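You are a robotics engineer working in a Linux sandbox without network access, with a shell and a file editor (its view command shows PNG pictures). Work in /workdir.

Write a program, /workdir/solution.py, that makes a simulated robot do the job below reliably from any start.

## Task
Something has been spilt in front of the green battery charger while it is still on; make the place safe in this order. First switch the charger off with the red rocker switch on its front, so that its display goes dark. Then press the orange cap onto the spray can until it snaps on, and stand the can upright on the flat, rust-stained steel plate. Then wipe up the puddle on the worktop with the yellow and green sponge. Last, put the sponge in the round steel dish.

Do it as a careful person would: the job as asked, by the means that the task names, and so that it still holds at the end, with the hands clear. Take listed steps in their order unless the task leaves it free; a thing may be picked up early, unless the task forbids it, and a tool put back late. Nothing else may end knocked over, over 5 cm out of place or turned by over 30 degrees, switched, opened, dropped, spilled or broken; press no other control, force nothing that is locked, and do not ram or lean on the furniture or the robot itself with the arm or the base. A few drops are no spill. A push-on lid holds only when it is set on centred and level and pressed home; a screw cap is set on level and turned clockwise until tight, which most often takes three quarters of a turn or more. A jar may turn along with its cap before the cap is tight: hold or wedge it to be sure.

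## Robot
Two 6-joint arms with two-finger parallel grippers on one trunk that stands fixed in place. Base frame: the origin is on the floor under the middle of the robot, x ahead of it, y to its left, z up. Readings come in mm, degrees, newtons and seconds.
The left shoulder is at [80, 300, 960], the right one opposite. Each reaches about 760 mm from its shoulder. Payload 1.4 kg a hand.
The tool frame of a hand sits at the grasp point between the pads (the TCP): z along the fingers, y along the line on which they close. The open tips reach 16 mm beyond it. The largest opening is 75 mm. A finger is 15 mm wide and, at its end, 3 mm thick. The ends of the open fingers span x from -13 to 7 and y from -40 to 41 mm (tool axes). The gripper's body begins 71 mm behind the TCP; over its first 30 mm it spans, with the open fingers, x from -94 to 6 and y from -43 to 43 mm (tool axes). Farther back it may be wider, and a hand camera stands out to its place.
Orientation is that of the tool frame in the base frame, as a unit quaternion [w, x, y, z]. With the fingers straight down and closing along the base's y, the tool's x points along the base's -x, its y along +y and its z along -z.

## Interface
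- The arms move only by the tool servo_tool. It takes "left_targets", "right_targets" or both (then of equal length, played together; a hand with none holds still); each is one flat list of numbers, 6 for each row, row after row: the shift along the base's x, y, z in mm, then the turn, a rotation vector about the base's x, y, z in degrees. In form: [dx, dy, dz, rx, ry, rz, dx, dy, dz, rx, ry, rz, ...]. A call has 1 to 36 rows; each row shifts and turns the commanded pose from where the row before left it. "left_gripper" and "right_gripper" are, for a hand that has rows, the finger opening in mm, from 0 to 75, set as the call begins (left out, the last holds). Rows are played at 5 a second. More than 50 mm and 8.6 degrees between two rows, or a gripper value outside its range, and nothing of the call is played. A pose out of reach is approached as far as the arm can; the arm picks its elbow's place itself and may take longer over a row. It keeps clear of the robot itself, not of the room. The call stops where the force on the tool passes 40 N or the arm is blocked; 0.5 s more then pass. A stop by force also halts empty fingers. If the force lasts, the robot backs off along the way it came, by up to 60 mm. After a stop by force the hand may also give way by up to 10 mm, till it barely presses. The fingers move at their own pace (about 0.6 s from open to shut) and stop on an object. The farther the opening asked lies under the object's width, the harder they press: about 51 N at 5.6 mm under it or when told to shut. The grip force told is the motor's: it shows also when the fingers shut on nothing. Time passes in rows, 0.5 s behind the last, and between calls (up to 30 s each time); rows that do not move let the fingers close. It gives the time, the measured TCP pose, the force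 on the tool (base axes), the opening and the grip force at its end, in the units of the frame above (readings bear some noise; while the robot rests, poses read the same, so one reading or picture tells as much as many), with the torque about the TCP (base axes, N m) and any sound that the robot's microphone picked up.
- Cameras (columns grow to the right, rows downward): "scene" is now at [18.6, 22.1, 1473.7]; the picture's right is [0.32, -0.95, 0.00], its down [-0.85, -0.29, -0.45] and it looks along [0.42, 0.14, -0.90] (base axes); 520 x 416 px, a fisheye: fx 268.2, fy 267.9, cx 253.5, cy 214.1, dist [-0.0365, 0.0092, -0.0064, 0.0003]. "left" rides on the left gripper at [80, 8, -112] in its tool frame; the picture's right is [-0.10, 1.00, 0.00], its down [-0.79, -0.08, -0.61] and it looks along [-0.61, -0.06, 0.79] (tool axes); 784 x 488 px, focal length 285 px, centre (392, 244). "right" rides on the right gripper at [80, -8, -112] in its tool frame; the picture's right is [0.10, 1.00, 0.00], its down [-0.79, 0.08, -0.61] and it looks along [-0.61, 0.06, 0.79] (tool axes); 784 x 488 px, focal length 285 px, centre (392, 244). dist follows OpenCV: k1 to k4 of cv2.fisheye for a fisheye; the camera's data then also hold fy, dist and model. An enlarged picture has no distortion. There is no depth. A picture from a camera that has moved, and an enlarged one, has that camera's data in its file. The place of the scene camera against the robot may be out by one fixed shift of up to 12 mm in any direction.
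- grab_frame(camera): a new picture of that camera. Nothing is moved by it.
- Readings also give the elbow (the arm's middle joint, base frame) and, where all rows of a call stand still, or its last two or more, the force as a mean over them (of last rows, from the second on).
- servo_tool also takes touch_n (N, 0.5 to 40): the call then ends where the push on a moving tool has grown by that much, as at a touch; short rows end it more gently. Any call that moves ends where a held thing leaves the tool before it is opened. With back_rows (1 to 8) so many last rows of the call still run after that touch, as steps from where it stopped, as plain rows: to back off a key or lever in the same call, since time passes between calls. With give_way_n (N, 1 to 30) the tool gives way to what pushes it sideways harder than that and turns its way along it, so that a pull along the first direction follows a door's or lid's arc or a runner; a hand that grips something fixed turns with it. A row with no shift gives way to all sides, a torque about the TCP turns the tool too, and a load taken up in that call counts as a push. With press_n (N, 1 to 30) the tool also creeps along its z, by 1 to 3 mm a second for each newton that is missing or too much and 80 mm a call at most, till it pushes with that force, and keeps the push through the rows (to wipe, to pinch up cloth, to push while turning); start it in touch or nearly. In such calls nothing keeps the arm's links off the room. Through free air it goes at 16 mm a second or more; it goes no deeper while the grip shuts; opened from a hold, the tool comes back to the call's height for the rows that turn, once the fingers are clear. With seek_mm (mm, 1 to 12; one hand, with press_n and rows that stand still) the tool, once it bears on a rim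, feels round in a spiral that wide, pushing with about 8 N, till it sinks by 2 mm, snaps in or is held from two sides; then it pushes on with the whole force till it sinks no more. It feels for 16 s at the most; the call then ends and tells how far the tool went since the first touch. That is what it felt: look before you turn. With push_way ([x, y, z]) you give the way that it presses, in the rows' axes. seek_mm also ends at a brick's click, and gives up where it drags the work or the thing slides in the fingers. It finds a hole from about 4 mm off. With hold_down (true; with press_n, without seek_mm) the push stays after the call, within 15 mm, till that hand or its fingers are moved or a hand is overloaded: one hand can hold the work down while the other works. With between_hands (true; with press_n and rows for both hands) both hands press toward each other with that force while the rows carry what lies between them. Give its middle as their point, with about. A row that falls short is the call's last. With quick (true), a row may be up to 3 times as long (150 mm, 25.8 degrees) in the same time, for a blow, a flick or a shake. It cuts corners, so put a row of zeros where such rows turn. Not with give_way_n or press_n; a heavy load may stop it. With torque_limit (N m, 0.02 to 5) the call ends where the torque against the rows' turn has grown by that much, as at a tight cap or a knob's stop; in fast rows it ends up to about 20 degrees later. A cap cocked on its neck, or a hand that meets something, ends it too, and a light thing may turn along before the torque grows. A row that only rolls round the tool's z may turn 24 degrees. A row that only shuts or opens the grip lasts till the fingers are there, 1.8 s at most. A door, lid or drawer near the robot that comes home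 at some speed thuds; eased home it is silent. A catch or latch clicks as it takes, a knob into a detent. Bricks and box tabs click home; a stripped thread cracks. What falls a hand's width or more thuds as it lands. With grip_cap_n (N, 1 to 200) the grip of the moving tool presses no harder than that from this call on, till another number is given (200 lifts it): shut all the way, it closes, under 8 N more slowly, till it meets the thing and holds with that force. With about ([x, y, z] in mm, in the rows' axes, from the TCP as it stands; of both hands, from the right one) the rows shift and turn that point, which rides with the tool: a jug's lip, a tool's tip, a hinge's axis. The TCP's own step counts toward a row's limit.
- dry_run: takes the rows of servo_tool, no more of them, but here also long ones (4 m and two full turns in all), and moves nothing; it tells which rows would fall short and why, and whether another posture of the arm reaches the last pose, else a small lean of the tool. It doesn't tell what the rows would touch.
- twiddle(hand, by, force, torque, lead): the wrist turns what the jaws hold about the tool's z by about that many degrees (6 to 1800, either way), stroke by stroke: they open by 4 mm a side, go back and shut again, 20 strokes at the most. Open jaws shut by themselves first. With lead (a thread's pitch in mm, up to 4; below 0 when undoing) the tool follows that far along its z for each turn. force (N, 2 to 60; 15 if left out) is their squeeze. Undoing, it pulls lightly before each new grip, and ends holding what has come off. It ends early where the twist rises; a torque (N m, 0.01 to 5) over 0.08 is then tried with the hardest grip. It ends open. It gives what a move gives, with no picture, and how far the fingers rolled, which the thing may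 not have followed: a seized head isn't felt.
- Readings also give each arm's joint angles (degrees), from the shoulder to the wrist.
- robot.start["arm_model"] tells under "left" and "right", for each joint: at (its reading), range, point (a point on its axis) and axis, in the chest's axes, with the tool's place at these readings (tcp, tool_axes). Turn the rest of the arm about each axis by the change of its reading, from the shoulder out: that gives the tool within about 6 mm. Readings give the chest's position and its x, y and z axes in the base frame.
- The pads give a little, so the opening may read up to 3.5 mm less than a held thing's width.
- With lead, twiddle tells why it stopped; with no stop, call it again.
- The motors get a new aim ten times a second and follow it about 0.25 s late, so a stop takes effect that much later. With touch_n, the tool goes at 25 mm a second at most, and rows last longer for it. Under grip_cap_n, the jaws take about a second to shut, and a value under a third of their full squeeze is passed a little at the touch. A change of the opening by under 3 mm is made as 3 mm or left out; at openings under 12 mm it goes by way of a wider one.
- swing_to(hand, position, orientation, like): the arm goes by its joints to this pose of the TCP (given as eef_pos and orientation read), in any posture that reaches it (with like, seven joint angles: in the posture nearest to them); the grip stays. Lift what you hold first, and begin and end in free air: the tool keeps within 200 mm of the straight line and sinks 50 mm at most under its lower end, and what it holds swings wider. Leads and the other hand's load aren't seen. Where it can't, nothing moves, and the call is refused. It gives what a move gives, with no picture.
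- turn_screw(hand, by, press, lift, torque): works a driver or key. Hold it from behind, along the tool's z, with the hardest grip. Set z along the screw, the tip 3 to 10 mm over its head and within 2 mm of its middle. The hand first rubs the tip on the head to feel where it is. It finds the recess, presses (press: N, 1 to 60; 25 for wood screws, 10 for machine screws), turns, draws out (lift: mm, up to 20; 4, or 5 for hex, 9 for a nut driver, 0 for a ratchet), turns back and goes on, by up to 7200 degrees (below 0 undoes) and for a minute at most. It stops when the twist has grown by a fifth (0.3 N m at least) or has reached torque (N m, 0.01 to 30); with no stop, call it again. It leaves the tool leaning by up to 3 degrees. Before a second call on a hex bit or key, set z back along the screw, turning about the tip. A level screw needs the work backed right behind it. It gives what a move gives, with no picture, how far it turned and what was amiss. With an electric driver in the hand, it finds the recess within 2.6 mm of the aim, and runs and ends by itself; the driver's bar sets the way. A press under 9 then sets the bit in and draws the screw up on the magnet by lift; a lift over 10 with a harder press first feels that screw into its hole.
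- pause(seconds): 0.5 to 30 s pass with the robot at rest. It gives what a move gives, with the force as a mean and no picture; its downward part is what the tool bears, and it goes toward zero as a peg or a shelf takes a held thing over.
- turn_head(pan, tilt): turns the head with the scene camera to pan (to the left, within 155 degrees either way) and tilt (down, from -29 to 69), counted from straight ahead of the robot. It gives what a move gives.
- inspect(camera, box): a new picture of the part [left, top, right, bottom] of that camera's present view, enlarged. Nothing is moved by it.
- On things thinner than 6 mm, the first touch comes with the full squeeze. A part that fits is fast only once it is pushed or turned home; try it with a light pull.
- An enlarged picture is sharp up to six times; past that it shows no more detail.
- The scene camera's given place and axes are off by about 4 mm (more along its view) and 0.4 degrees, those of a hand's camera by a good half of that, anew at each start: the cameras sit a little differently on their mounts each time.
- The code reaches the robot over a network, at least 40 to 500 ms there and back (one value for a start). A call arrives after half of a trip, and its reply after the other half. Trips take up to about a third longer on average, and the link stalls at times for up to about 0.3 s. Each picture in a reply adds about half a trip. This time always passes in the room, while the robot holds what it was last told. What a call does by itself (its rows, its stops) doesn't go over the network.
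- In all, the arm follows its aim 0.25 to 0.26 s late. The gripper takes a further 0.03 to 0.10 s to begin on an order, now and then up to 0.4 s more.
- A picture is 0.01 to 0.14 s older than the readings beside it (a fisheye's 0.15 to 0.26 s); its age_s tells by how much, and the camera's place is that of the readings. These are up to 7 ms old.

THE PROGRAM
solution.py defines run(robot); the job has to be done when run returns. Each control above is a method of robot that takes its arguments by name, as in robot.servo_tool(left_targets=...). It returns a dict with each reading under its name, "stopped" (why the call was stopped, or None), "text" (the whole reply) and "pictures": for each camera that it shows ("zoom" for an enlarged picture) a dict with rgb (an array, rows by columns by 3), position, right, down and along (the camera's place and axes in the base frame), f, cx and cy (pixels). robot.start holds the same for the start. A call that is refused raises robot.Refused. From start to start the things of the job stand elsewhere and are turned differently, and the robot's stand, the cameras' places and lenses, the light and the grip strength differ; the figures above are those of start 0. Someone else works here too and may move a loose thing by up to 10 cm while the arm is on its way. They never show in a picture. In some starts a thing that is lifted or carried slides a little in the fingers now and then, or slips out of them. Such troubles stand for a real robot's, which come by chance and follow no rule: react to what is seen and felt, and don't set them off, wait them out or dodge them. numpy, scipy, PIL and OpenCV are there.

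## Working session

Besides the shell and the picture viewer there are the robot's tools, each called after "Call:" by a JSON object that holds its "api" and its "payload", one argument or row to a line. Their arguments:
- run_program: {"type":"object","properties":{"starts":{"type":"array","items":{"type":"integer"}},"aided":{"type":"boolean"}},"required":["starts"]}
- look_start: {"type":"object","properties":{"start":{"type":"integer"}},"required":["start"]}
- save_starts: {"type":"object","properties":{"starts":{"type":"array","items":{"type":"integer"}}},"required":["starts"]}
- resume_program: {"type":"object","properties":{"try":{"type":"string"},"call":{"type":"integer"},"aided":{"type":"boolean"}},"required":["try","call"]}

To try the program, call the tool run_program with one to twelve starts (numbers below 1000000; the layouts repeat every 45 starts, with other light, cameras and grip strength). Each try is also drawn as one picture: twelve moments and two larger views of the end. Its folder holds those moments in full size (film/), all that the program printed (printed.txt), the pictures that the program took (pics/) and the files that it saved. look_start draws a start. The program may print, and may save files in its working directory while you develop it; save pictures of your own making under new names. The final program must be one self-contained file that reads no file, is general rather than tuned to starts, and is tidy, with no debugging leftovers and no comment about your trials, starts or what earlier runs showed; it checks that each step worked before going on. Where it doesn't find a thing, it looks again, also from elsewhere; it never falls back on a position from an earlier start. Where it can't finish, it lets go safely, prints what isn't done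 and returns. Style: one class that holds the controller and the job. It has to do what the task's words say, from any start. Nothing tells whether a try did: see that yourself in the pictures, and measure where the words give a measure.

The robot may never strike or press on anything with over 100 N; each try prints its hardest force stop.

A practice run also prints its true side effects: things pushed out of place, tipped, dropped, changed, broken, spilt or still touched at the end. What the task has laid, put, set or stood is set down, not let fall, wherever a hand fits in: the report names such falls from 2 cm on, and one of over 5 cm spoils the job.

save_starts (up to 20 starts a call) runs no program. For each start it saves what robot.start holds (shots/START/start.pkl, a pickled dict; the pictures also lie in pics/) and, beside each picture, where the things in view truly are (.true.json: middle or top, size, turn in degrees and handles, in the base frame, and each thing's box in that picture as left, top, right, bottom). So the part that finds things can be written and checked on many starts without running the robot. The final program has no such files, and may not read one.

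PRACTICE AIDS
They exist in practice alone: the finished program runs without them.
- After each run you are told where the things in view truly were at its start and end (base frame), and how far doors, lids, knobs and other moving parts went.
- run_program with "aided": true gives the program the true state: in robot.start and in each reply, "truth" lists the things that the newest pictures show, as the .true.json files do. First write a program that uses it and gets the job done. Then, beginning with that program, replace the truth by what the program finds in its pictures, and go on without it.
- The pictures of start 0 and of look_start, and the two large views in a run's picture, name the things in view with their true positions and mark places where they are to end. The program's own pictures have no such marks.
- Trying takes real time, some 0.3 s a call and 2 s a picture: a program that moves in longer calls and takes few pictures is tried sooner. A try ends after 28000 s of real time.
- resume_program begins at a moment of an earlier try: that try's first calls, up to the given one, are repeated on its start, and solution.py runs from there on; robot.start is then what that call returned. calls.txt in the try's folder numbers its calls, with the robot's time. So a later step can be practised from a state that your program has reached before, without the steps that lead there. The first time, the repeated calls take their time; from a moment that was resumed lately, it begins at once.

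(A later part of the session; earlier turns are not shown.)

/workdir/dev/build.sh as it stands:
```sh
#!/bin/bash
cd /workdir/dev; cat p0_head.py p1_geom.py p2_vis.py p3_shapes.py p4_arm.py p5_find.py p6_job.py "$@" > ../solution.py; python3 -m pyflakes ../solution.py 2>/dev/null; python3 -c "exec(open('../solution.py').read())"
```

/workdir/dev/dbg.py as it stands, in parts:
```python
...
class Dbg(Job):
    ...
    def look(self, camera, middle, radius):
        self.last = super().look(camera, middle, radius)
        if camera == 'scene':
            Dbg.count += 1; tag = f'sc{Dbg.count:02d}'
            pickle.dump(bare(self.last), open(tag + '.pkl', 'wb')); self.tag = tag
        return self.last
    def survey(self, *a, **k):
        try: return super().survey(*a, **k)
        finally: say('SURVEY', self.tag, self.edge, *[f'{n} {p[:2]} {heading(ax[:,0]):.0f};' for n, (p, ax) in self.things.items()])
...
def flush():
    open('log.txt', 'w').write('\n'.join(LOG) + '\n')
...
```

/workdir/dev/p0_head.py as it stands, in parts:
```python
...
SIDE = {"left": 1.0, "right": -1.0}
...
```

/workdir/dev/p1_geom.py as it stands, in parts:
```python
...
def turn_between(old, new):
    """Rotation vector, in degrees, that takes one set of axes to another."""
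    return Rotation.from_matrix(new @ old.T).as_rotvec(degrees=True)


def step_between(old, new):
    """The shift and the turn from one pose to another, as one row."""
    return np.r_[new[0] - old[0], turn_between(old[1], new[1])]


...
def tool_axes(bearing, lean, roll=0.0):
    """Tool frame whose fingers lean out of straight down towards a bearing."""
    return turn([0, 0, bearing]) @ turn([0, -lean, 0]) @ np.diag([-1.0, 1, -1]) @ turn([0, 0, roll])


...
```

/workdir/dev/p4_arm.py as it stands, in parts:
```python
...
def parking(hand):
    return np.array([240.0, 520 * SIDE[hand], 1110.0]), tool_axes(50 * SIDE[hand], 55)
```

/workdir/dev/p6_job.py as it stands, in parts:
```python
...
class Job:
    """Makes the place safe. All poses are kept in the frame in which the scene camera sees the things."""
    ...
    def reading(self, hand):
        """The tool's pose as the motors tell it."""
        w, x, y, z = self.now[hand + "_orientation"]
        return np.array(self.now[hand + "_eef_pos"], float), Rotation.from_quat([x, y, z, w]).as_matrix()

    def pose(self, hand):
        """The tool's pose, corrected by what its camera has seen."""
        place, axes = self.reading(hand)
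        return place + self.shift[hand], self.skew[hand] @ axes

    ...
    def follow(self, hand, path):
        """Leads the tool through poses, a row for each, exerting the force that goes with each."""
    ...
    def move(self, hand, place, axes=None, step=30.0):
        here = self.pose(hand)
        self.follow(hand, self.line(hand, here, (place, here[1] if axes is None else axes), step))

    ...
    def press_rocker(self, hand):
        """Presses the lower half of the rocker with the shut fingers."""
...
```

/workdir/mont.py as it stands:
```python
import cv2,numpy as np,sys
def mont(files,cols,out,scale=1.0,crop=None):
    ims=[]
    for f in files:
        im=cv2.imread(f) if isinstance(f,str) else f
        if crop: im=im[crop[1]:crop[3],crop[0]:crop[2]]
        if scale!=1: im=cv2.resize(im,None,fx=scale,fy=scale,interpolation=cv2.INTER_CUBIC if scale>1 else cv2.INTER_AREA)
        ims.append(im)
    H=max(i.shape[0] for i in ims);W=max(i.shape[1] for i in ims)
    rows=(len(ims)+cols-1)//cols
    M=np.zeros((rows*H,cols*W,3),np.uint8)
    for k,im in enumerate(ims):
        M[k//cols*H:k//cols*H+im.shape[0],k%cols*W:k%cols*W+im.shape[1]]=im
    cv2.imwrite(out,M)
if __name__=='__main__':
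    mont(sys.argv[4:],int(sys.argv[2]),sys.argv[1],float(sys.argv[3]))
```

View /workdir/v/m1.png

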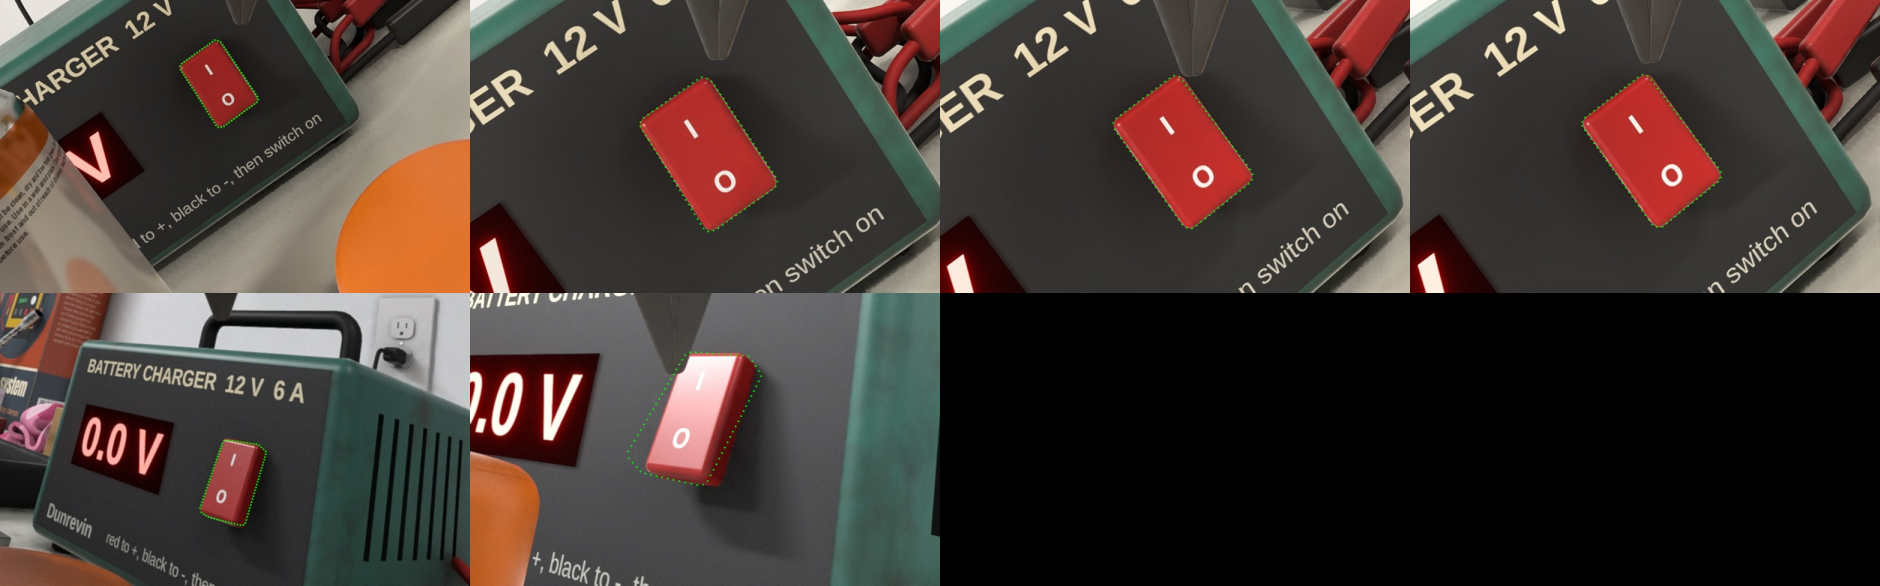

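```bash
cd /workdir; cat > dev/e8.py <<'EOF'

class P(Dbg):
    def unfold(self):
        for hand, side in SIDE.items():
            here = self.pose(hand)
            if here[0][0] < 280:
                for p, lean in (([290, 310, 1000], None), ([300, 320, 960], None), ([300, 350, 1000], 30), ([300, 400, 1000], 40), ([290, 310, 900], 30), ([280, 300, 1000], 10), ([280, 420, 1000], 20), ([300, 300, 1000], 20)):
                    goal = np.array(p, float) * [1, side, 1], here[1] if lean is None else tool_axes(0, lean)
                    row = step_between(here, goal)
                    print(p, lean, self.robot.dry_run(**{hand + '_targets': np.tile(row / 8, 8).tolist()})['text'][:200])
                self.move(hand, np.array([300, 320 * side, 960.]))
                self.move(hand, *parking(hand))
                print(self.pose(hand)[0], self.now['text'][-300:])
            else:
                self.move(hand, np.array([250, 300 * side, 1000]), tool_axes(0, 10))
                self.move(hand, *parking(hand))
    def press(self, hand, way, depth, force):
        place, axes = self.pose(hand)
        self.follow(hand, [(place + d * way, axes, np.zeros(3)) for d in np.linspace(0, depth, 5)[1:]])
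        ims = []
        for f in (0, 3, 6, 9, 12, 15):
            if f: self.follow(hand, [(place + depth * way, axes, g * way) for g in (f - 2, f - 1, f)])
            heard = self.now.get('heard', '')
            p, a = self.pose(hand)
            pic = self.look(hand, self.things['rocker'][0], 35)
            ims.append(pic['rgb'][::-1, ::-1, ::-1]); cv2.imwrite(f'p{f:02d}.jpg', ims[-1])
            print(f, 'tip', p + 16 * a[:, 2] - self.things['rocker'][0], turn_between(axes, a), self.now[hand + '_wrist_force'], heard)
            if 'click' in heard: break
        self.follow(hand, [(place + depth * way, axes, g * way) for g in np.linspace(f, 0, 8)])
def run(robot):
    j = P(robot)
    try:
        j.unfold(); j.survey('charger', 'can', 'cap'); j.press_rocker('left')
    finally: flush()
EOF
dev/build.sh dbg.py e8.py
```

```text
(no output)
```

Call:
{"api": "run_program", "payload": {
  "starts": [4,7,9]
}}

```text
start 4: the program crashed; ended at 25 s after 30 calls; force stops 0; side effects: sponge was laid on the spill, not wiped over it; picture: runs/024_start4/film.png
truly, at the start (base frame, mm): charger switch middle [669.0, 180.0, 979.0], turned to 12.0 degrees (shut -12.0, open 12.0); brake cleaner can middle [523.0, 253.0, 991.0], turned -105.0 degrees; steel plate middle [570.0, 365.0, 916.0], turned 0.0 degrees; sponge middle [519.0, -225.0, 926.0]; steel parts dish middle [681.0, -305.0, 931.0], turned 94.0 degrees; lid middle [550.0, 140.0, 933.0], turned -90.0 degrees; eighth drawer middle [660.0, -505.0, 757.0], slid to 0.0 (shut 0.0, open 420.0); air chuck middle [775.0, -492.0, 919.0], turned -180.0 degrees; 13 mm wrench middle [816.0, -160.0, 914.0], turned 10.0 degrees; air hose middle [841.0, -325.0, 916.0]
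truly, at the end (base frame, mm): charger switch middle [669.0, 180.0, 979.0], turned to 12.0 degrees (shut -12.0, open 12.0); brake cleaner can middle [523.0, 253.0, 991.0], turned -105.0 degrees; steel plate middle [570.0, 365.0, 916.0], turned 0.0 degrees; sponge middle [519.0, -225.0, 926.0]; steel parts dish middle [681.0, -305.0, 931.0], turned 94.0 degrees; lid middle [550.0, 140.0, 933.0], turned -90.0 degrees
truly, parts that move: charger switch turns from -12 (shut) to 12 (open) degrees: 12 at the start, 12 to 12 on the way, 12 at the end; eighth drawer slides from 0 (shut) to 420 (open) mm: 0 at the start, 0 to 0 on the way, 0 at the end
hort by 18.0 mm and 2.0 degrees; another posture of the arm reaches the last pose)
[300, 400, 1000] 40 left hand would fall short: row 1, 2, 3, 4, 5, 6, 7, 8 (row 1: the arm would meet the robot's body; short by 20.0 mm and 2.0 degrees; another posture of the arm reaches the last pose)
[290, 310, 900] 30 left hand would fall short: row 1, 2, 3, 4, 5, 6, 7, 8 (row 1: the arm would meet the robot's body; short by 6.0 mm and 2.0 degrees; another posture of the arm reaches the last pose)
[280, 300, 1000] 10 left hand would fall short: row 1, 2, 3, 4, 5, 6, 7, 8 (row 1: the arm would meet the robot's body; short by 17.0 mm and 4.0 degrees; another posture of the arm reaches the last pose)
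[280, 420, 1000] 20 left hand would fall short: row 1, 2, 3, 4, 5, 6, 7, 8 (row 1: the arm would meet the robot's body; short by 21.0 mm and 3.0 degrees; another posture of the arm reaches the last pose)
[300, 300, 1000] 20 left hand would fall short: row 1, 2, 3, 4, 5, 6, 7, 8 (row 1: the arm would meet the robot's body; short by 17.0 mm and 3.0 degrees; another posture of the arm reaches the last pose)
[245.2 313.5 876.8] grip_force: 0.0
right_joint angles: [0.3, 26.4, 0.0, 93.1, 60.0, 89.7, -0.3]
right_elbow: [197.9, -298.9, 1195.9]
left joints allow a turn about the tool's z of: [70.0, 0.0]
chest position: [0.1, 0.2, 960.0]
chest axes: [[1.0, 0.0, 0.0], [0.0, 1.0, 0.0], [0.0, 0.0, 1.0]]
head pan, tilt: [-5.2, 56.1]
Traceback (most recent call last):
  File "solution.py", line 1339, in run
    j.unfold(); j.survey('charger', 'can', 'cap'); j.press_rocker('left')
                                                   ~~~~~~~~~~~~~~^^^^^^^^
  File "solution.py", line 894, in press_rocker
    self.travel(hand, touching - 120 * axes[:, 2], axes)
    ~~~~~~~~~~~^^^^^^^^^^^^^^^^^^^^^^^^^^^^^^^^^^^^^^^^^
  File "solution.py", line 696, in travel
    self.settle(hand, place, axes, np.zeros(3), 8)
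    ~~~~~~~~~~~^^^^^^^^^^^^^^^^^^^^^^^^^^^^^^^^^^^
  File "solution.py", line 1277, in settle
    try: super().settle(hand, place, axes, way, within, step)
         ~~~~~~~~~~~~~~^^^^^^^^^^^^^^^^^^^^^^^^^^^^^^^^^^^^^^
  File "solution.py", line 641, in settle
    raise RuntimeError(f"the {hand} hand does not get to its place")
RuntimeError: the left hand does not get to its place

start 7: the program ran to its end; ended at 42 s after 36 calls; force stops 0; side effects: sponge was laid on the spill, not wiped over it; picture: runs/024_start7/film.png
truly, at the start (base frame, mm): charger switch middle [619.0, 130.0, 979.0], turned to 12.0 degrees (shut -12.0, open 12.0); brake cleaner can middle [524.0, 200.0, 991.0], turned 101.0 degrees; steel plate middle [528.0, 327.0, 916.0], turned 179.0 degrees; sponge middle [458.0, -275.0, 926.0]; steel parts dish middle [525.0, -417.0, 931.0], turned -176.0 degrees; lid middle [500.0, 90.0, 933.0], turned -90.0 degrees; socket case lid middle [571.0, 584.0, 920.0], turned to -0.0 degrees (shut 180.0, open 0.0); sixth drawer middle [610.0, 530.0, 757.0], slid to 0.0 (shut 0.0, open 420.0); eighth drawer middle [610.0, -555.0, 757.0], slid to 0.0 (shut 0.0, open 420.0); battery charger middle [700.0, 190.0, 997.0], turned -90.0 degrees; black charger lead middle [730.0, 186.0, 915.0]; red charger lead middle [717.0, 137.0, 921.0]; seventh drawer middle [610.0, -1.0, 757.0], slid to 0.0 (shut 0.0, open 420.0)
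truly, at the end (base frame, mm): charger switch middle [622.0, 127.0, 977.0], turned to -12.0 degrees (shut -12.0, open 12.0); brake cleaner can middle [524.0, 200.0, 991.0], turned 101.0 degrees; sponge middle [458.0, -275.0, 926.0]; steel parts dish middle [525.0, -417.0, 931.0], turned -176.0 degrees; lid middle [500.0, 90.0, 933.0], turned -90.0 degrees; battery charger middle [702.0, 189.0, 997.0], turned -89.0 degrees; red charger lead middle [719.0, 137.0, 921.0]; black charger clamp middle [705.0, -17.0, 919.0], turned 180.0 degrees; red charger clamp middle [742.0, 5.0, 936.0], turned -161.0 degrees; black charger lead middle [731.0, 185.0, 915.0]; seventh drawer middle [610.0, -1.0, 757.0], slid to 0.0 (shut 0.0, open 420.0); 13 mm wrench middle [766.0, -210.0, 914.0], turned 10.0 degrees; mower battery middle [900.0, -90.0, 983.0], turned -90.0 degrees
truly, parts that move: charger switch turns from -12 (shut) to 12 (open) degrees: 12 at the start, -12 to 12 on the way, -12 at the end; socket case lid turns from 180 (shut) to 0 (open) degrees: -0 at the start, -0 to -0 on the way, -0 at the end; sixth drawer slides from 0 (shut) to 420 (open) mm: 0 at the start, 0 to 0 on the way, 0 at the end; eighth drawer slides from 0 (shut) to 420 (open) mm: 0 at the start, 0 to 0 on the way, 0 at the end; seventh drawer slides from 0 (shut) to 420 (open) mm: 0 at the start, 0 to 0 on the way, 0 at the end
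0 tip [ -5.9  -0.4 -13.9] [ 1.1  1.8 -0.1] [-1.8, -0.6, 2.0] 
3 tip [ -5.3  -1.  -13.2] [ 1.1  2.1 -0.3] [-7.2, -1.0, 2.7] 
6 tip [ -3.9  -1.  -18.5] [ 0.7  2.5 -0.4] [1.5, -6.3, 3.2] 
9 tip [ -3.1  -0.5 -20.7] [ 0.6  2.5 -0.3] [-14.5, 4.1, -2.0] 
12 tip [ -2.9  -0.1 -20.3] [ 0.5  2.4 -0.3] [-13.5, 0.7, -0.5] 
15 tip [ -1.8  -0.4 -19.9] [ 0.2  2.3 -0.3] [-12.6, -2.9, 1.7]

start 9: the program ran to its end; ended at 40 s after 33 calls; force stops 0; side effects: sponge was laid on the spill, not wiped over it; picture: runs/024_start9/film.png
truly, at the start (base frame, mm): charger switch middle [669.0, 130.0, 979.0], turned to 12.0 degrees (shut -12.0, open 12.0); brake cleaner can middle [587.0, 190.0, 991.0], turned -106.0 degrees; steel plate middle [547.0, 318.0, 916.0], turned -173.0 degrees; sponge middle [566.0, -275.0, 926.0]; steel parts dish middle [634.0, -440.0, 931.0], turned -7.0 degrees; lid middle [550.0, 90.0, 933.0], turned -90.0 degrees; socket case lid middle [621.0, 584.0, 920.0], turned to -0.0 degrees (shut 180.0, open 0.0); sixth drawer middle [660.0, 530.0, 757.0], slid to 0.0 (shut 0.0, open 420.0); battery charger middle [750.0, 190.0, 997.0], turned -90.0 degrees; eighth drawer middle [660.0, -555.0, 757.0], slid to 0.0 (shut 0.0, open 420.0); black charger lead middle [780.0, 186.0, 915.0]; red charger lead middle [767.0, 137.0, 921.0]; seventh drawer middle [660.0, -1.0, 757.0], slid to 0.0 (shut 0.0, open 420.0); 13 mm wrench middle [816.0, -210.0, 914.0], turned 10.0 degrees; air chuck middle [775.0, -542.0, 919.0], turned -180.0 degrees
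truly, at the end (base frame, mm): charger switch middle [669.0, 130.0, 979.0], turned to 12.0 degrees (shut -12.0, open 12.0); brake cleaner can middle [587.0, 190.0, 991.0], turned -106.0 degrees; steel plate middle [547.0, 318.0, 916.0], turned -173.0 degrees; sponge middle [566.0, -275.0, 926.0]; steel parts dish middle [634.0, -440.0, 931.0], turned -7.0 degrees; lid middle [550.0, 90.0, 933.0], turned -90.0 degrees; battery charger middle [750.0, 190.0, 997.0], turned -90.0 degrees; red charger lead middle [767.0, 138.0, 921.0]; black charger clamp middle [755.0, -17.0, 919.0], turned 180.0 degrees; red charger clamp middle [787.0, 4.0, 936.0], turned -163.0 degrees; black charger lead middle [780.0, 186.0, 915.0]; seventh drawer middle [660.0, -1.0, 757.0], slid to 0.0 (shut 0.0, open 420.0); 13 mm wrench middle [816.0, -210.0, 914.0], turned 10.0 degrees; mower battery middle [950.0, -90.0, 983.0], turned -90.0 degrees
truly, parts that move: charger switch turns from -12 (shut) to 12 (open) degrees: 12 at the start, 11.6 to 12 on the way, 12 at the end; socket case lid turns from 180 (shut) to 0 (open) degrees: -0 at the start, -0 to -0 on the way, -0 at the end; sixth drawer slides from 0 (shut) to 420 (open) mm: 0 at the start, 0 to 0 on the way, 0 at the end; eighth drawer slides from 0 (shut) to 420 (open) mm: 0 at the start, 0 to 0 on the way, 0 at the end; seventh drawer slides from 0 (shut) to 420 (open) mm: 0 at the start, 0 to 0 on the way, 0 at the end
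0 tip [-1.4 -0.3 -9.7] [0.8 1.  0.1] [-9.7, 4.9, 0.7] 
3 tip [-0.3  0.7 -6.2] [1.  0.5 0.3] [-11.2, 3.2, 0.3] 
6 tip [ 0.5  1.  -6. ] [1.  0.1 0.4] [-15.1, 3.4, 2.4] 
9 tip [ 1.4  2.3 -2.5] [ 0.8 -0.6  1.1] [-9.3, -2.1, 3.3] 
12 tip [ 2.1  3.6 -0.6] [ 0.9 -1.6  1.6] [-18.8, 2.2, 1.6] 
15 tip [3.6 3.9 2.8] [ 0.8 -2.1  1.7] [-15.3, -1.7, 2.6]
```

```bash
cd /workdir; head -9 runs/024_start4/printed.txt | cut -c1-200; python3 mont.py v/m1.png 6 0.45 runs/024_start7/p??.jpg runs/024_start9/p??.jpg; grep "fit\|press" runs/024_start[79]/log.txt | cut -c1-200
```

```text
[290, 310, 1000] None left hand would fall short: row 1, 2, 3, 4, 5, 6, 7, 8 (row 1: the arm would meet the robot's body; short by 17.0 mm and 0.0 degrees; another posture of the arm reaches the last 
[300, 320, 960] None left hand would fall short: row 1, 2, 3, 4, 5, 6, 7, 8 (row 1: the arm would meet the robot's body; short by 13.0 mm and 0.0 degrees; another posture of the arm reaches the last p
[300, 350, 1000] 30 left hand would fall short: row 1, 2, 3, 4, 5, 6, 7, 8 (row 1: the arm would meet the robot's body; short by 18.0 mm and 2.0 degrees; another posture of the arm reaches the last po
[300, 400, 1000] 40 left hand would fall short: row 1, 2, 3, 4, 5, 6, 7, 8 (row 1: the arm would meet the robot's body; short by 20.0 mm and 2.0 degrees; another posture of the arm reaches the last po
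[290, 310, 900] 30 left hand would fall short: row 1, 2, 3, 4, 5, 6, 7, 8 (row 1: the arm would meet the robot's body; short by 6.0 mm and 2.0 degrees; another posture of the arm reaches the last pose
[280, 300, 1000] 10 left hand would fall short: row 1, 2, 3, 4, 5, 6, 7, 8 (row 1: the arm would meet the robot's body; short by 17.0 mm and 4.0 degrees; another posture of the arm reaches the last po
[280, 420, 1000] 20 left hand would fall short: row 1, 2, 3, 4, 5, 6, 7, 8 (row 1: the arm would meet the robot's body; short by 21.0 mm and 3.0 degrees; another posture of the arm reaches the last po
[300, 300, 1000] 20 left hand would fall short: row 1, 2, 3, 4, 5, 6, 7, 8 (row 1: the arm would meet the robot's body; short by 17.0 mm and 3.0 degrees; another posture of the arm reaches the last po
[245.2 313.5 876.8] grip_force: 0.0
runs/024_start7/log.txt:t14 press_rocker/grip n5 [0. 0. 0.] > [237.1 520.8 1111.6] op0 g37
runs/024_start7/log.txt:t18 press_rocker/travel n17 [257. -433.4 -65.8] > [498. 90.4 1050.9] op0 g38
runs/024_start7/log.txt:fit05_rocker press_rocker/sight d [10.2 -5.8 20.4] rot [0.2 -1.2 0.1] share 1.00 shift [-10.2  5.8 -20.4] skew [0. 0. 0.]
runs/024_start7/log.txt:t21 _run_code/press_rocker n7 [57.9 15.9 -15.7] > [543.9 108.1 1020.7] op0 g38
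runs/024_start7/log.txt:t22 _run_code/press_rocker n4 [-1. 1.8 -7.5] > [542.2 110.8 1008.5] op0 g37
runs/024_start7/log.txt:t24 _run_code/press_rocker n5 [2.2 -1.7 8.3] > [544. 109. 1016.8] op0 g38 SETTLE x3 w4 miss [-0.3 0.5 -1.8 0.4 0.3 -0.3] bias [1.2 0.1 0.8]
runs/024_start7/log.txt:fit06_rocker press_rocker/sight d [-0.3 1.7 -4.3] rot [0.4 -0.2 -0.1] share 1.00 shift [ -9.9  4.1 -16.2] skew [0. 0. 0.]
runs/024_start7/log.txt:t26 _run_code/press_rocker n7 [33.2 22.8 -37.3] > [579. 129.9 982.6] op0 g38
runs/024_start7/log.txt:t27 _run_code/press_rocker n4 [-0.2 -0.2 -1.7] > [579.2 128.9 984.2] op0 g37
runs/024_start7/log.txt:t28 _run_code/press_rocker n4 [-0.4 0.3 -3.4] > [578.1 128.6 980.5] op0 g38 SETTLE x3 w1.8 miss [ 0.7 0.9 0.  0.2 -0.1 -0.2] bias [ 0.5 0.2 -4.4]
runs/024_start7/log.txt:t30 press_rocker/press n4 [14.2 -1.1 -0.2] > [585.2 128.6 977.] op0 g38
runs/024_start7/log.txt:t31 press_rocker/press n3 [11.7 -2.6 7.3] > [585.8 128. 977.7] op0 g38
runs/024_start7/log.txt:t33 press_rocker/press n3 [6.7 0.2 6.7] > [587.3 128.1 972.5] op0 g38
runs/024_start7/log.txt:t34 press_rocker/press n3 [8.5 0.9 9.2] > [588.1 128.6 970.3] op0 g38
runs/024_start7/log.txt:t36 press_rocker/press n3 [8.5 -0.5 7.2] > [588.3 129.1 970.7] op0 g37
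runs/024_start7/log.txt:t37 press_rocker/press n3 [8.1 -0.5 7.6] > [589.3 128.8 971.1] op0 g38
runs/024_start7/log.txt:t39 press_rocker/press n8 [-43.6 3.2 -33.5] > [589.5 127.9 969.8] op0 g38
runs/024_start7/log.txt:t40 _run_code/press_rocker n1 [-25.3 -1.4 -0.3] > [570.7 129.6 971.1] op0 g38 click
runs/024_start7/log.txt:t42 _run_code/press_rocker n4 [-55.8 -32.6 61.] > [513.9 97.1 1029.3] op0 g38
runs/024_start9/log.txt:t16 press_rocker/grip n5 [0. 0. 0.] > [239.2 519.9 1112.8] op0 g40
runs/024_start9/log.txt:t20 press_rocker/travel n18 [306.9 -435.1 -86.2] > [546. 88.9 1031.] op0 g40
runs/024_start9/log.txt:fit05_rocker press_rocker/sight d [-3.4 -0.5 3.7] rot [0.8 -1. -2.4] share 1.00 shift [ 3.4 0.5 -3.7] skew [0. 0. 0.]
runs/024_start9/log.txt:t22 _run_code/press_rocker n6 [50.8 20.2 -20.1] > [598.1 108. 1006.2] op0 g40 SETTLE x1 w4 miss [ 1.1 -1. -2.4 0.2 -0.1 -0.3] bias [0. 0. 0.]
runs/024_start9/log.txt:fit06_rocker press_rocker/sight d [1.1 2.1 -0.6] rot [1. -0.1 -1.9] share 1.00 shift [ 2.3 -1.5 -3.1] skew [0. 0. 0.]
runs/024_start9/log.txt:t25 _run_code/press_rocker n7 [40.2 22.1 -27.9] > [639.2 126. 982.1] op0 g39
runs/024_start9/log.txt:t26 _run_code/press_rocker n4 [0.9 -0.2 -3.3] > [640.4 125.2 978.4] op0 g40 SETTLE x2 w1.8 miss [-0.2 0.5 0. -0.1 0.3 -0.1] bias [ 0.9 -0.2 -3.3]
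runs/024_start9/log.txt:t27 press_rocker/press n4 [15.1 -0.4 -0.1] > [650.9 125.3 978.8] op0 g40
runs/024_start9/log.txt:t29 press_rocker/press n3 [8.2 -1.4 7.1] > [652. 126.2 982.2] op0 g40
runs/024_start9/log.txt:t30 press_rocker/press n3 [5.1 0.1 1.9] > [652.7 126.5 982.3] op0 g40
runs/024_start9/log.txt:t32 press_rocker/press n3 [5.8 -0.1 4.5] > [653.6 127.7 985.6] op0 g40
runs/024_start9/log.txt:t34 press_rocker/press n3 [5.5 0.2 4.3] > [654.2 128.8 987.3] op0 g40
runs/024_start9/log.txt:t35 press_rocker/press n3 [5.2 0.4 7.] > [655.7 129.1 990.6] op0 g40
runs/024_start9/log.txt:t38 press_rocker/press n8 [-31.9 1.7 -30.9] > [651.1 126.9 978.3] op0 g40
runs/024_start9/log.txt:t38 _run_code/press_rocker n1 [-24.8 -3.9 10.] > [630.4 129.2 965.6] op0 g41
runs/024_start9/log.txt:t40 _run_code/press_rocker n4 [-67.4 -27.9 41.2] > [565.6 94.2 1013.] op0 g40
```

View /workdir/v/m1.png

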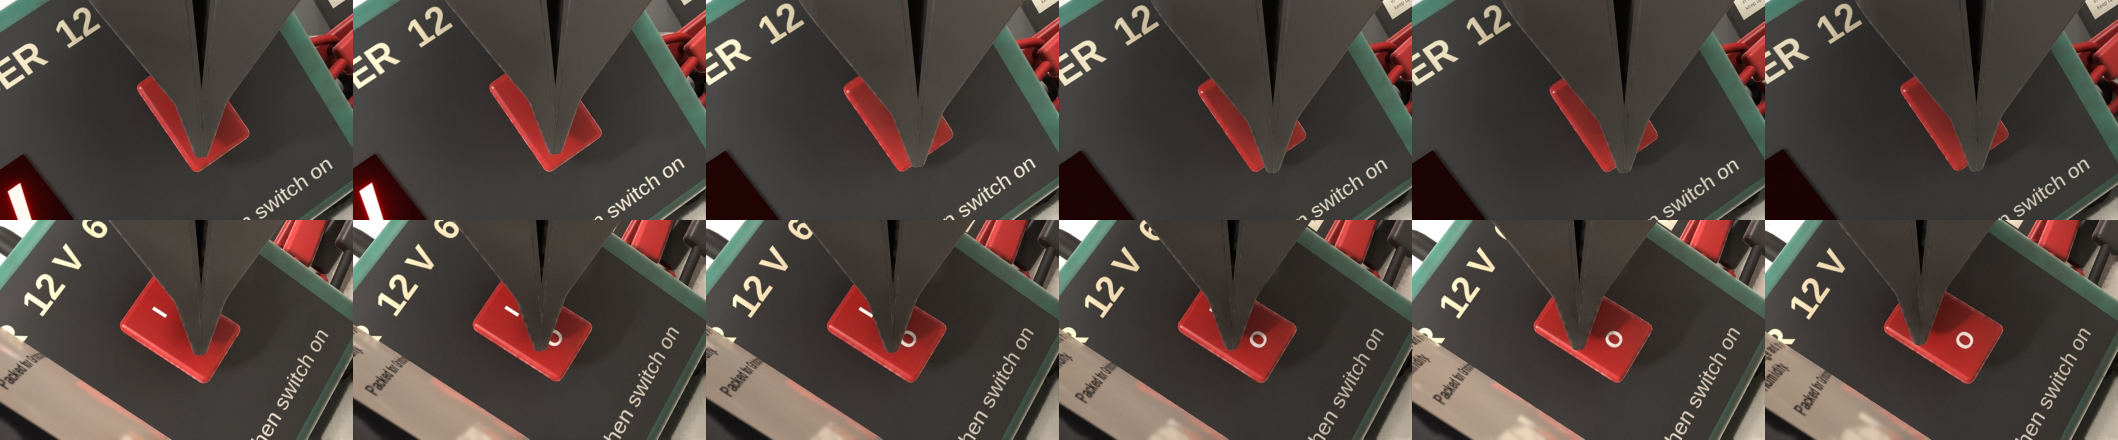

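```bash
cd /workdir; python3 - <<'EOF'
import pickle,json,numpy as np
for i in range(60):
    s=pickle.load(open(f'shots/{i}/start.pkl','rb'))
    if s['left_eef_pos'][0]<290 or s['right_eef_pos'][0]<290 or i<4:
        T={t['name']:t for t in json.load(open(f'shots/{i}/pics/000_scene.true.json'))['things']}
        print(i,s['left_eef_pos'],s['left_joint angles'],s['right_eef_pos'],T['charger switch']['centre'][0]-219)
print(s['arm_model']['left'])
EOF
cat > dev/e9.py <<'EOF'

def run(robot):
    np.set_printoptions(precision=1, suppress=True, linewidth=200)
    j = Job(robot); h = 'left'
    for k in range(6):
        for s in (-1, 1):
            row = np.zeros(6); row[k] = s * (20 if k < 3 else 6)
            print(row, robot.dry_run(left_targets=row.tolist())['text'][:130])
    x, y, z, w = Rotation.from_matrix(tool_axes(0, 20)).as_quat()
    try:
        j.now = robot.swing_to(hand='left', position=[270, 310, 1000], orientation=[w, x, y, z])
        print([l for l in j.now['text'].split('\n') if not l.startswith('right')])
    except robot.Refused as e: print('refused', e)
    j.aim[h] = j.reading(h)
    j.move(h, *parking(h)); print(j.pose(h)[0], j.now['left_joint angles'])
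EOF
dev/build.sh e9.py
```

```text
0 [305.8, 299.5, 884.8] [0.3, 7.9, 0.0, 118.3, 53.8, 90.3, -0.2] [306.4, -300.3, 884.2] 450.0
1 [393.7, 299.9, 890.1] [0.3, 26.6, 0.0, 92.4, 61.9, 90.5, -0.3] [306.0, -302.4, 884.2] 450.0
2 [397.1, 302.9, 885.1] [-0.2, 26.7, 0.0, 93.3, 60.0, 90.4, -0.3] [396.7, -299.6, 884.3] 500.0
3 [393.2, 300.8, 889.8] [0.1, 26.6, 0.0, 92.5, 61.9, 90.4, -0.3] [397.9, -300.4, 884.5] 500.0
4 [245.2, 313.5, 876.0] [0.4, -51.2, 0.0, 163.7, 27.7, 91.0, -15.7] [398.4, -297.7, 887.2] 450.0
5 [240.7, 314.3, 873.2] [0.1, -51.8, 0.0, 164.0, 28.8, 90.8, -16.4] [402.5, -300.8, 888.0] 450.0
19 [241.6, 312.7, 874.2] [0.0, -51.9, 0.0, 163.9, 28.7, 90.1, -16.3] [398.0, -298.6, 884.6] 450.0
25 [242.1, 313.6, 875.4] [0.5, -51.8, 0.0, 163.7, 28.7, 91.1, -15.7] [312.5, -298.8, 888.7] 400.0
50 [240.6, 314.3, 873.4] [0.1, -51.8, 0.0, 164.0, 28.8, 90.8, -16.4] [397.5, -301.2, 883.5] 450.0
{'at': [0.07, 26.73, 0.0, 93.18, 60.13, 90.38, -0.29], 'range': [[-148.0, 173.0], [-88.0, 118.0], [0.0, 0.0], [2.0, 175.0], [-88.0, 88.0], [2.0, 178.0], [-118.0, 118.0]], 'point': [[60.0, 300.0, -40.9], [80.0, 300.0, 0.0], [80.0, 300.0, 0.0], [198.8, 299.8, 235.8], [441.0, 299.5, 165.6], [480.5, 299.5, 91.6], [441.0, 299.8, 56.3]], 'axis': [[0.0, 0.0, -1.0], [0.0012, 1.0, 0.0], [0.0, 0.0, 0.0], [0.0012, 1.0, 0.0], [0.0012, 1.0, 0.0], [1.0, -0.0012, -0.0008], [0.0008, -0.0066, 1.0]], 'slides': [False, False, False, False, False, False, False], 'tcp': [396.9, 300.9, -74.7], 'tool_axes': [[-1.0, 0.0063, 0.0008], [0.0063, 1.0, 0.0066], [-0.0008, 0.0066, -1.0]]}
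```

Call:
{"api": "run_program", "payload": {
  "starts": [4]
}}

```text
start 4: the program ran to its end; ended at 5 s after 14 calls; force stops 0; side effects: sponge is still touched; sponge was laid on the spill, not wiped over it; picture: runs/025_start4/film.png
truly, at the start (base frame, mm): charger switch middle [669.0, 180.0, 979.0], turned to 12.0 degrees (shut -12.0, open 12.0); brake cleaner can middle [523.0, 253.0, 991.0], turned -105.0 degrees; steel plate middle [570.0, 365.0, 916.0], turned 0.0 degrees; sponge middle [519.0, -225.0, 926.0]; steel parts dish middle [681.0, -305.0, 931.0], turned 94.0 degrees; lid middle [550.0, 140.0, 933.0], turned -90.0 degrees; eighth drawer middle [660.0, -505.0, 757.0], slid to 0.0 (shut 0.0, open 420.0); air chuck middle [775.0, -492.0, 919.0], turned -180.0 degrees; 13 mm wrench middle [816.0, -160.0, 914.0], turned 10.0 degrees; air hose middle [841.0, -325.0, 916.0]
truly, at the end (base frame, mm): charger switch middle [669.0, 180.0, 979.0], turned to 12.0 degrees (shut -12.0, open 12.0); brake cleaner can middle [523.0, 253.0, 991.0], turned -105.0 degrees; steel plate middle [570.0, 365.0, 916.0], turned 0.0 degrees; sponge middle [519.0, -225.0, 926.0]; steel parts dish middle [681.0, -305.0, 931.0], turned 94.0 degrees; eighth drawer middle [660.0, -505.0, 757.0], slid to 0.0 (shut 0.0, open 420.0); air chuck middle [775.0, -492.0, 919.0], turned -180.0 degrees; 13 mm wrench middle [816.0, -160.0, 914.0], turned 10.0 degrees; socket case lid middle [621.0, 634.0, 920.0], turned to -0.0 degrees (shut 180.0, open 0.0); air hose middle [841.0, -325.0, 916.0]
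truly, parts that move: charger switch turns from -12 (shut) to 12 (open) degrees: 12 at the start, 12 to 12 on the way, 12 at the end; eighth drawer slides from 0 (shut) to 420 (open) mm: 0 at the start, 0 to 0 on the way, 0 at the end; socket case lid turns from 180 (shut) to 0 (open) degrees: -0 at the start, -0 to -0 on the way, -0 at the end
[-20.   0.   0.   0.   0.   0.] left hand would fall short: row 1 (row 1: the arm would meet the robot's body; short by 20.0 mm and 0.0 degrees; no clear posture 
[20.  0.  0.  0.  0.  0.] every row is in reach
[  0. -20.   0.   0.   0.   0.] left hand would fall short: row 1 (row 1: the arm would meet the robot's body; short by 20.0 mm and 0.0 degrees; no clear posture 
[ 0. 20.  0.  0.  0.  0.] every row is in reach
[  0.   0. -20.   0.   0.   0.] left hand would fall short: row 1 (row 1: the arm would meet the robot's body; short by 15.0 mm and 0.0 degrees; no clear posture 
[ 0.  0. 20.  0.  0.  0.] left hand would fall short: row 1 (row 1: the arm would meet the robot's body; short by 20.0 mm and 0.0 degrees; no clear posture 
[ 0.  0.  0. -6.  0.  0.] every row is in reach
[0. 0. 0. 6. 0. 0.] left hand would fall short: row 1 (row 1: the arm would meet the robot's body; short by 0.0 mm and 6.0 degrees; no clear posture r
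[ 0.  0.  0.  0. -6.  0.] left hand would fall short: row 1 (row 1: the arm would meet the robot's body; short by 0.0 mm and 4.0 degrees; no clear posture r
[0. 0. 0. 0. 6. 0.] left hand would fall short: row 1 (row 1: the arm would meet the robot's body; short by 0.0 mm and 6.0 degrees; no clear posture r
[ 0.  0.  0.  0.  0. -6.] every row is in reach
[0. 0. 0. 0. 0. 6.] left hand would fall short: row 1 (row 1: the arm would meet the robot's body; short by 0.0 mm and 6.0 degrees; no clear posture r
['time: 2.1', 'left_eef_pos: [268.5, 310.1, 997.8]', 'left_orientation: [0.175, 0.003, 0.984, 0.001]', 'left_wrist_force: [-3.2, -0.3, -3.6]', 'left_wrist_torque: [0.04, -0.06, -0.05]', 'left_opening: 74.9', 'left_grip_force: 0.0', 'left_joint angles: [-2.8, -22.8, 0.0, 118.6, 64.2, 89.1, -3.0]', 'left_elbow: [-22.0, 295.9, 1203.0]', 'chest position: [0.1, 0.2, 960.0]', 'chest axes: [[1.0, 0.0, 0.0], [0.0, 1.0, 0.0], [0.0, 0.0, 1.0]]', 'head pan, tilt: [-5.2, 56.1]']
[ 241.2  518.9 1109.6] [-51.0, -31.2, 0.0, 111.6, 45.3, 88.8, -0.4]
```

```bash
cd /workdir; cat runs/025_start4/printed.txt | cut -c1-700
```

```text
[-20.   0.   0.   0.   0.   0.] left hand would fall short: row 1 (row 1: the arm would meet the robot's body; short by 20.0 mm and 0.0 degrees; no clear posture 
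[20.  0.  0.  0.  0.  0.] every row is in reach
[  0. -20.   0.   0.   0.   0.] left hand would fall short: row 1 (row 1: the arm would meet the robot's body; short by 20.0 mm and 0.0 degrees; no clear posture 
[ 0. 20.  0.  0.  0.  0.] every row is in reach
[  0.   0. -20.   0.   0.   0.] left hand would fall short: row 1 (row 1: the arm would meet the robot's body; short by 15.0 mm and 0.0 degrees; no clear posture 
[ 0.  0. 20.  0.  0.  0.] left hand would fall short: row 1 (row 1: the arm would meet the robot's body; short by 20.0 mm and 0.0 degrees; no clear posture 
[ 0.  0.  0. -6.  0.  0.] every row is in reach
[0. 0. 0. 6. 0. 0.] left hand would fall short: row 1 (row 1: the arm would meet the robot's body; short by 0.0 mm and 6.0 degrees; no clear posture r
[ 0.  0.  0.  0. -6.  0.] left hand would fall short: row 1 (row 1: the arm would meet the robot's body; short by 0.0 mm and 4.0 degrees; no clear posture r
[0. 0. 0. 0. 6. 0.] left hand would fall short: row 1 (row 1: the arm would meet the robot's body; short by 0.0 mm and 6.0 degrees; no clear posture r
[ 0.  0.  0.  0.  0. -6.] every row is in reach
[0. 0. 0. 0. 0. 6.] left hand would fall short: row 1 (row 1: the arm would meet the robot's body; short by 0.0 mm and 6.0 degrees; no clear posture r
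['time: 2.1', 'left_eef_pos: [268.5, 310.1, 997.8]', 'left_orientation: [0.175, 0.003, 0.984, 0.001]', 'left_wrist_force: [-3.2, -0.3, -3.6]', 'left_wrist_torque: [0.04, -0.06, -0.05]', 'left_opening: 74.9', 'left_grip_force: 0.0', 'left_joint angles: [-2.8, -22.8, 0.0, 118.6, 64.2, 89.1, -3.0]', 'left_elbow: [-22.0, 295.9, 1203.0]', 'chest position: [0.1, 0.2, 960.0]', 'chest axes: [[1.0, 0.0, 0.0], [0.0, 1.0, 0.0], [0.0, 0.0, 1.0]]', 'head pan, tilt: [-5.2, 56.1]']
[ 241.2  518.9 1109.6] [-51.0, -31.2, 0.0, 111.6, 45.3, 88.8, -0.4]
```

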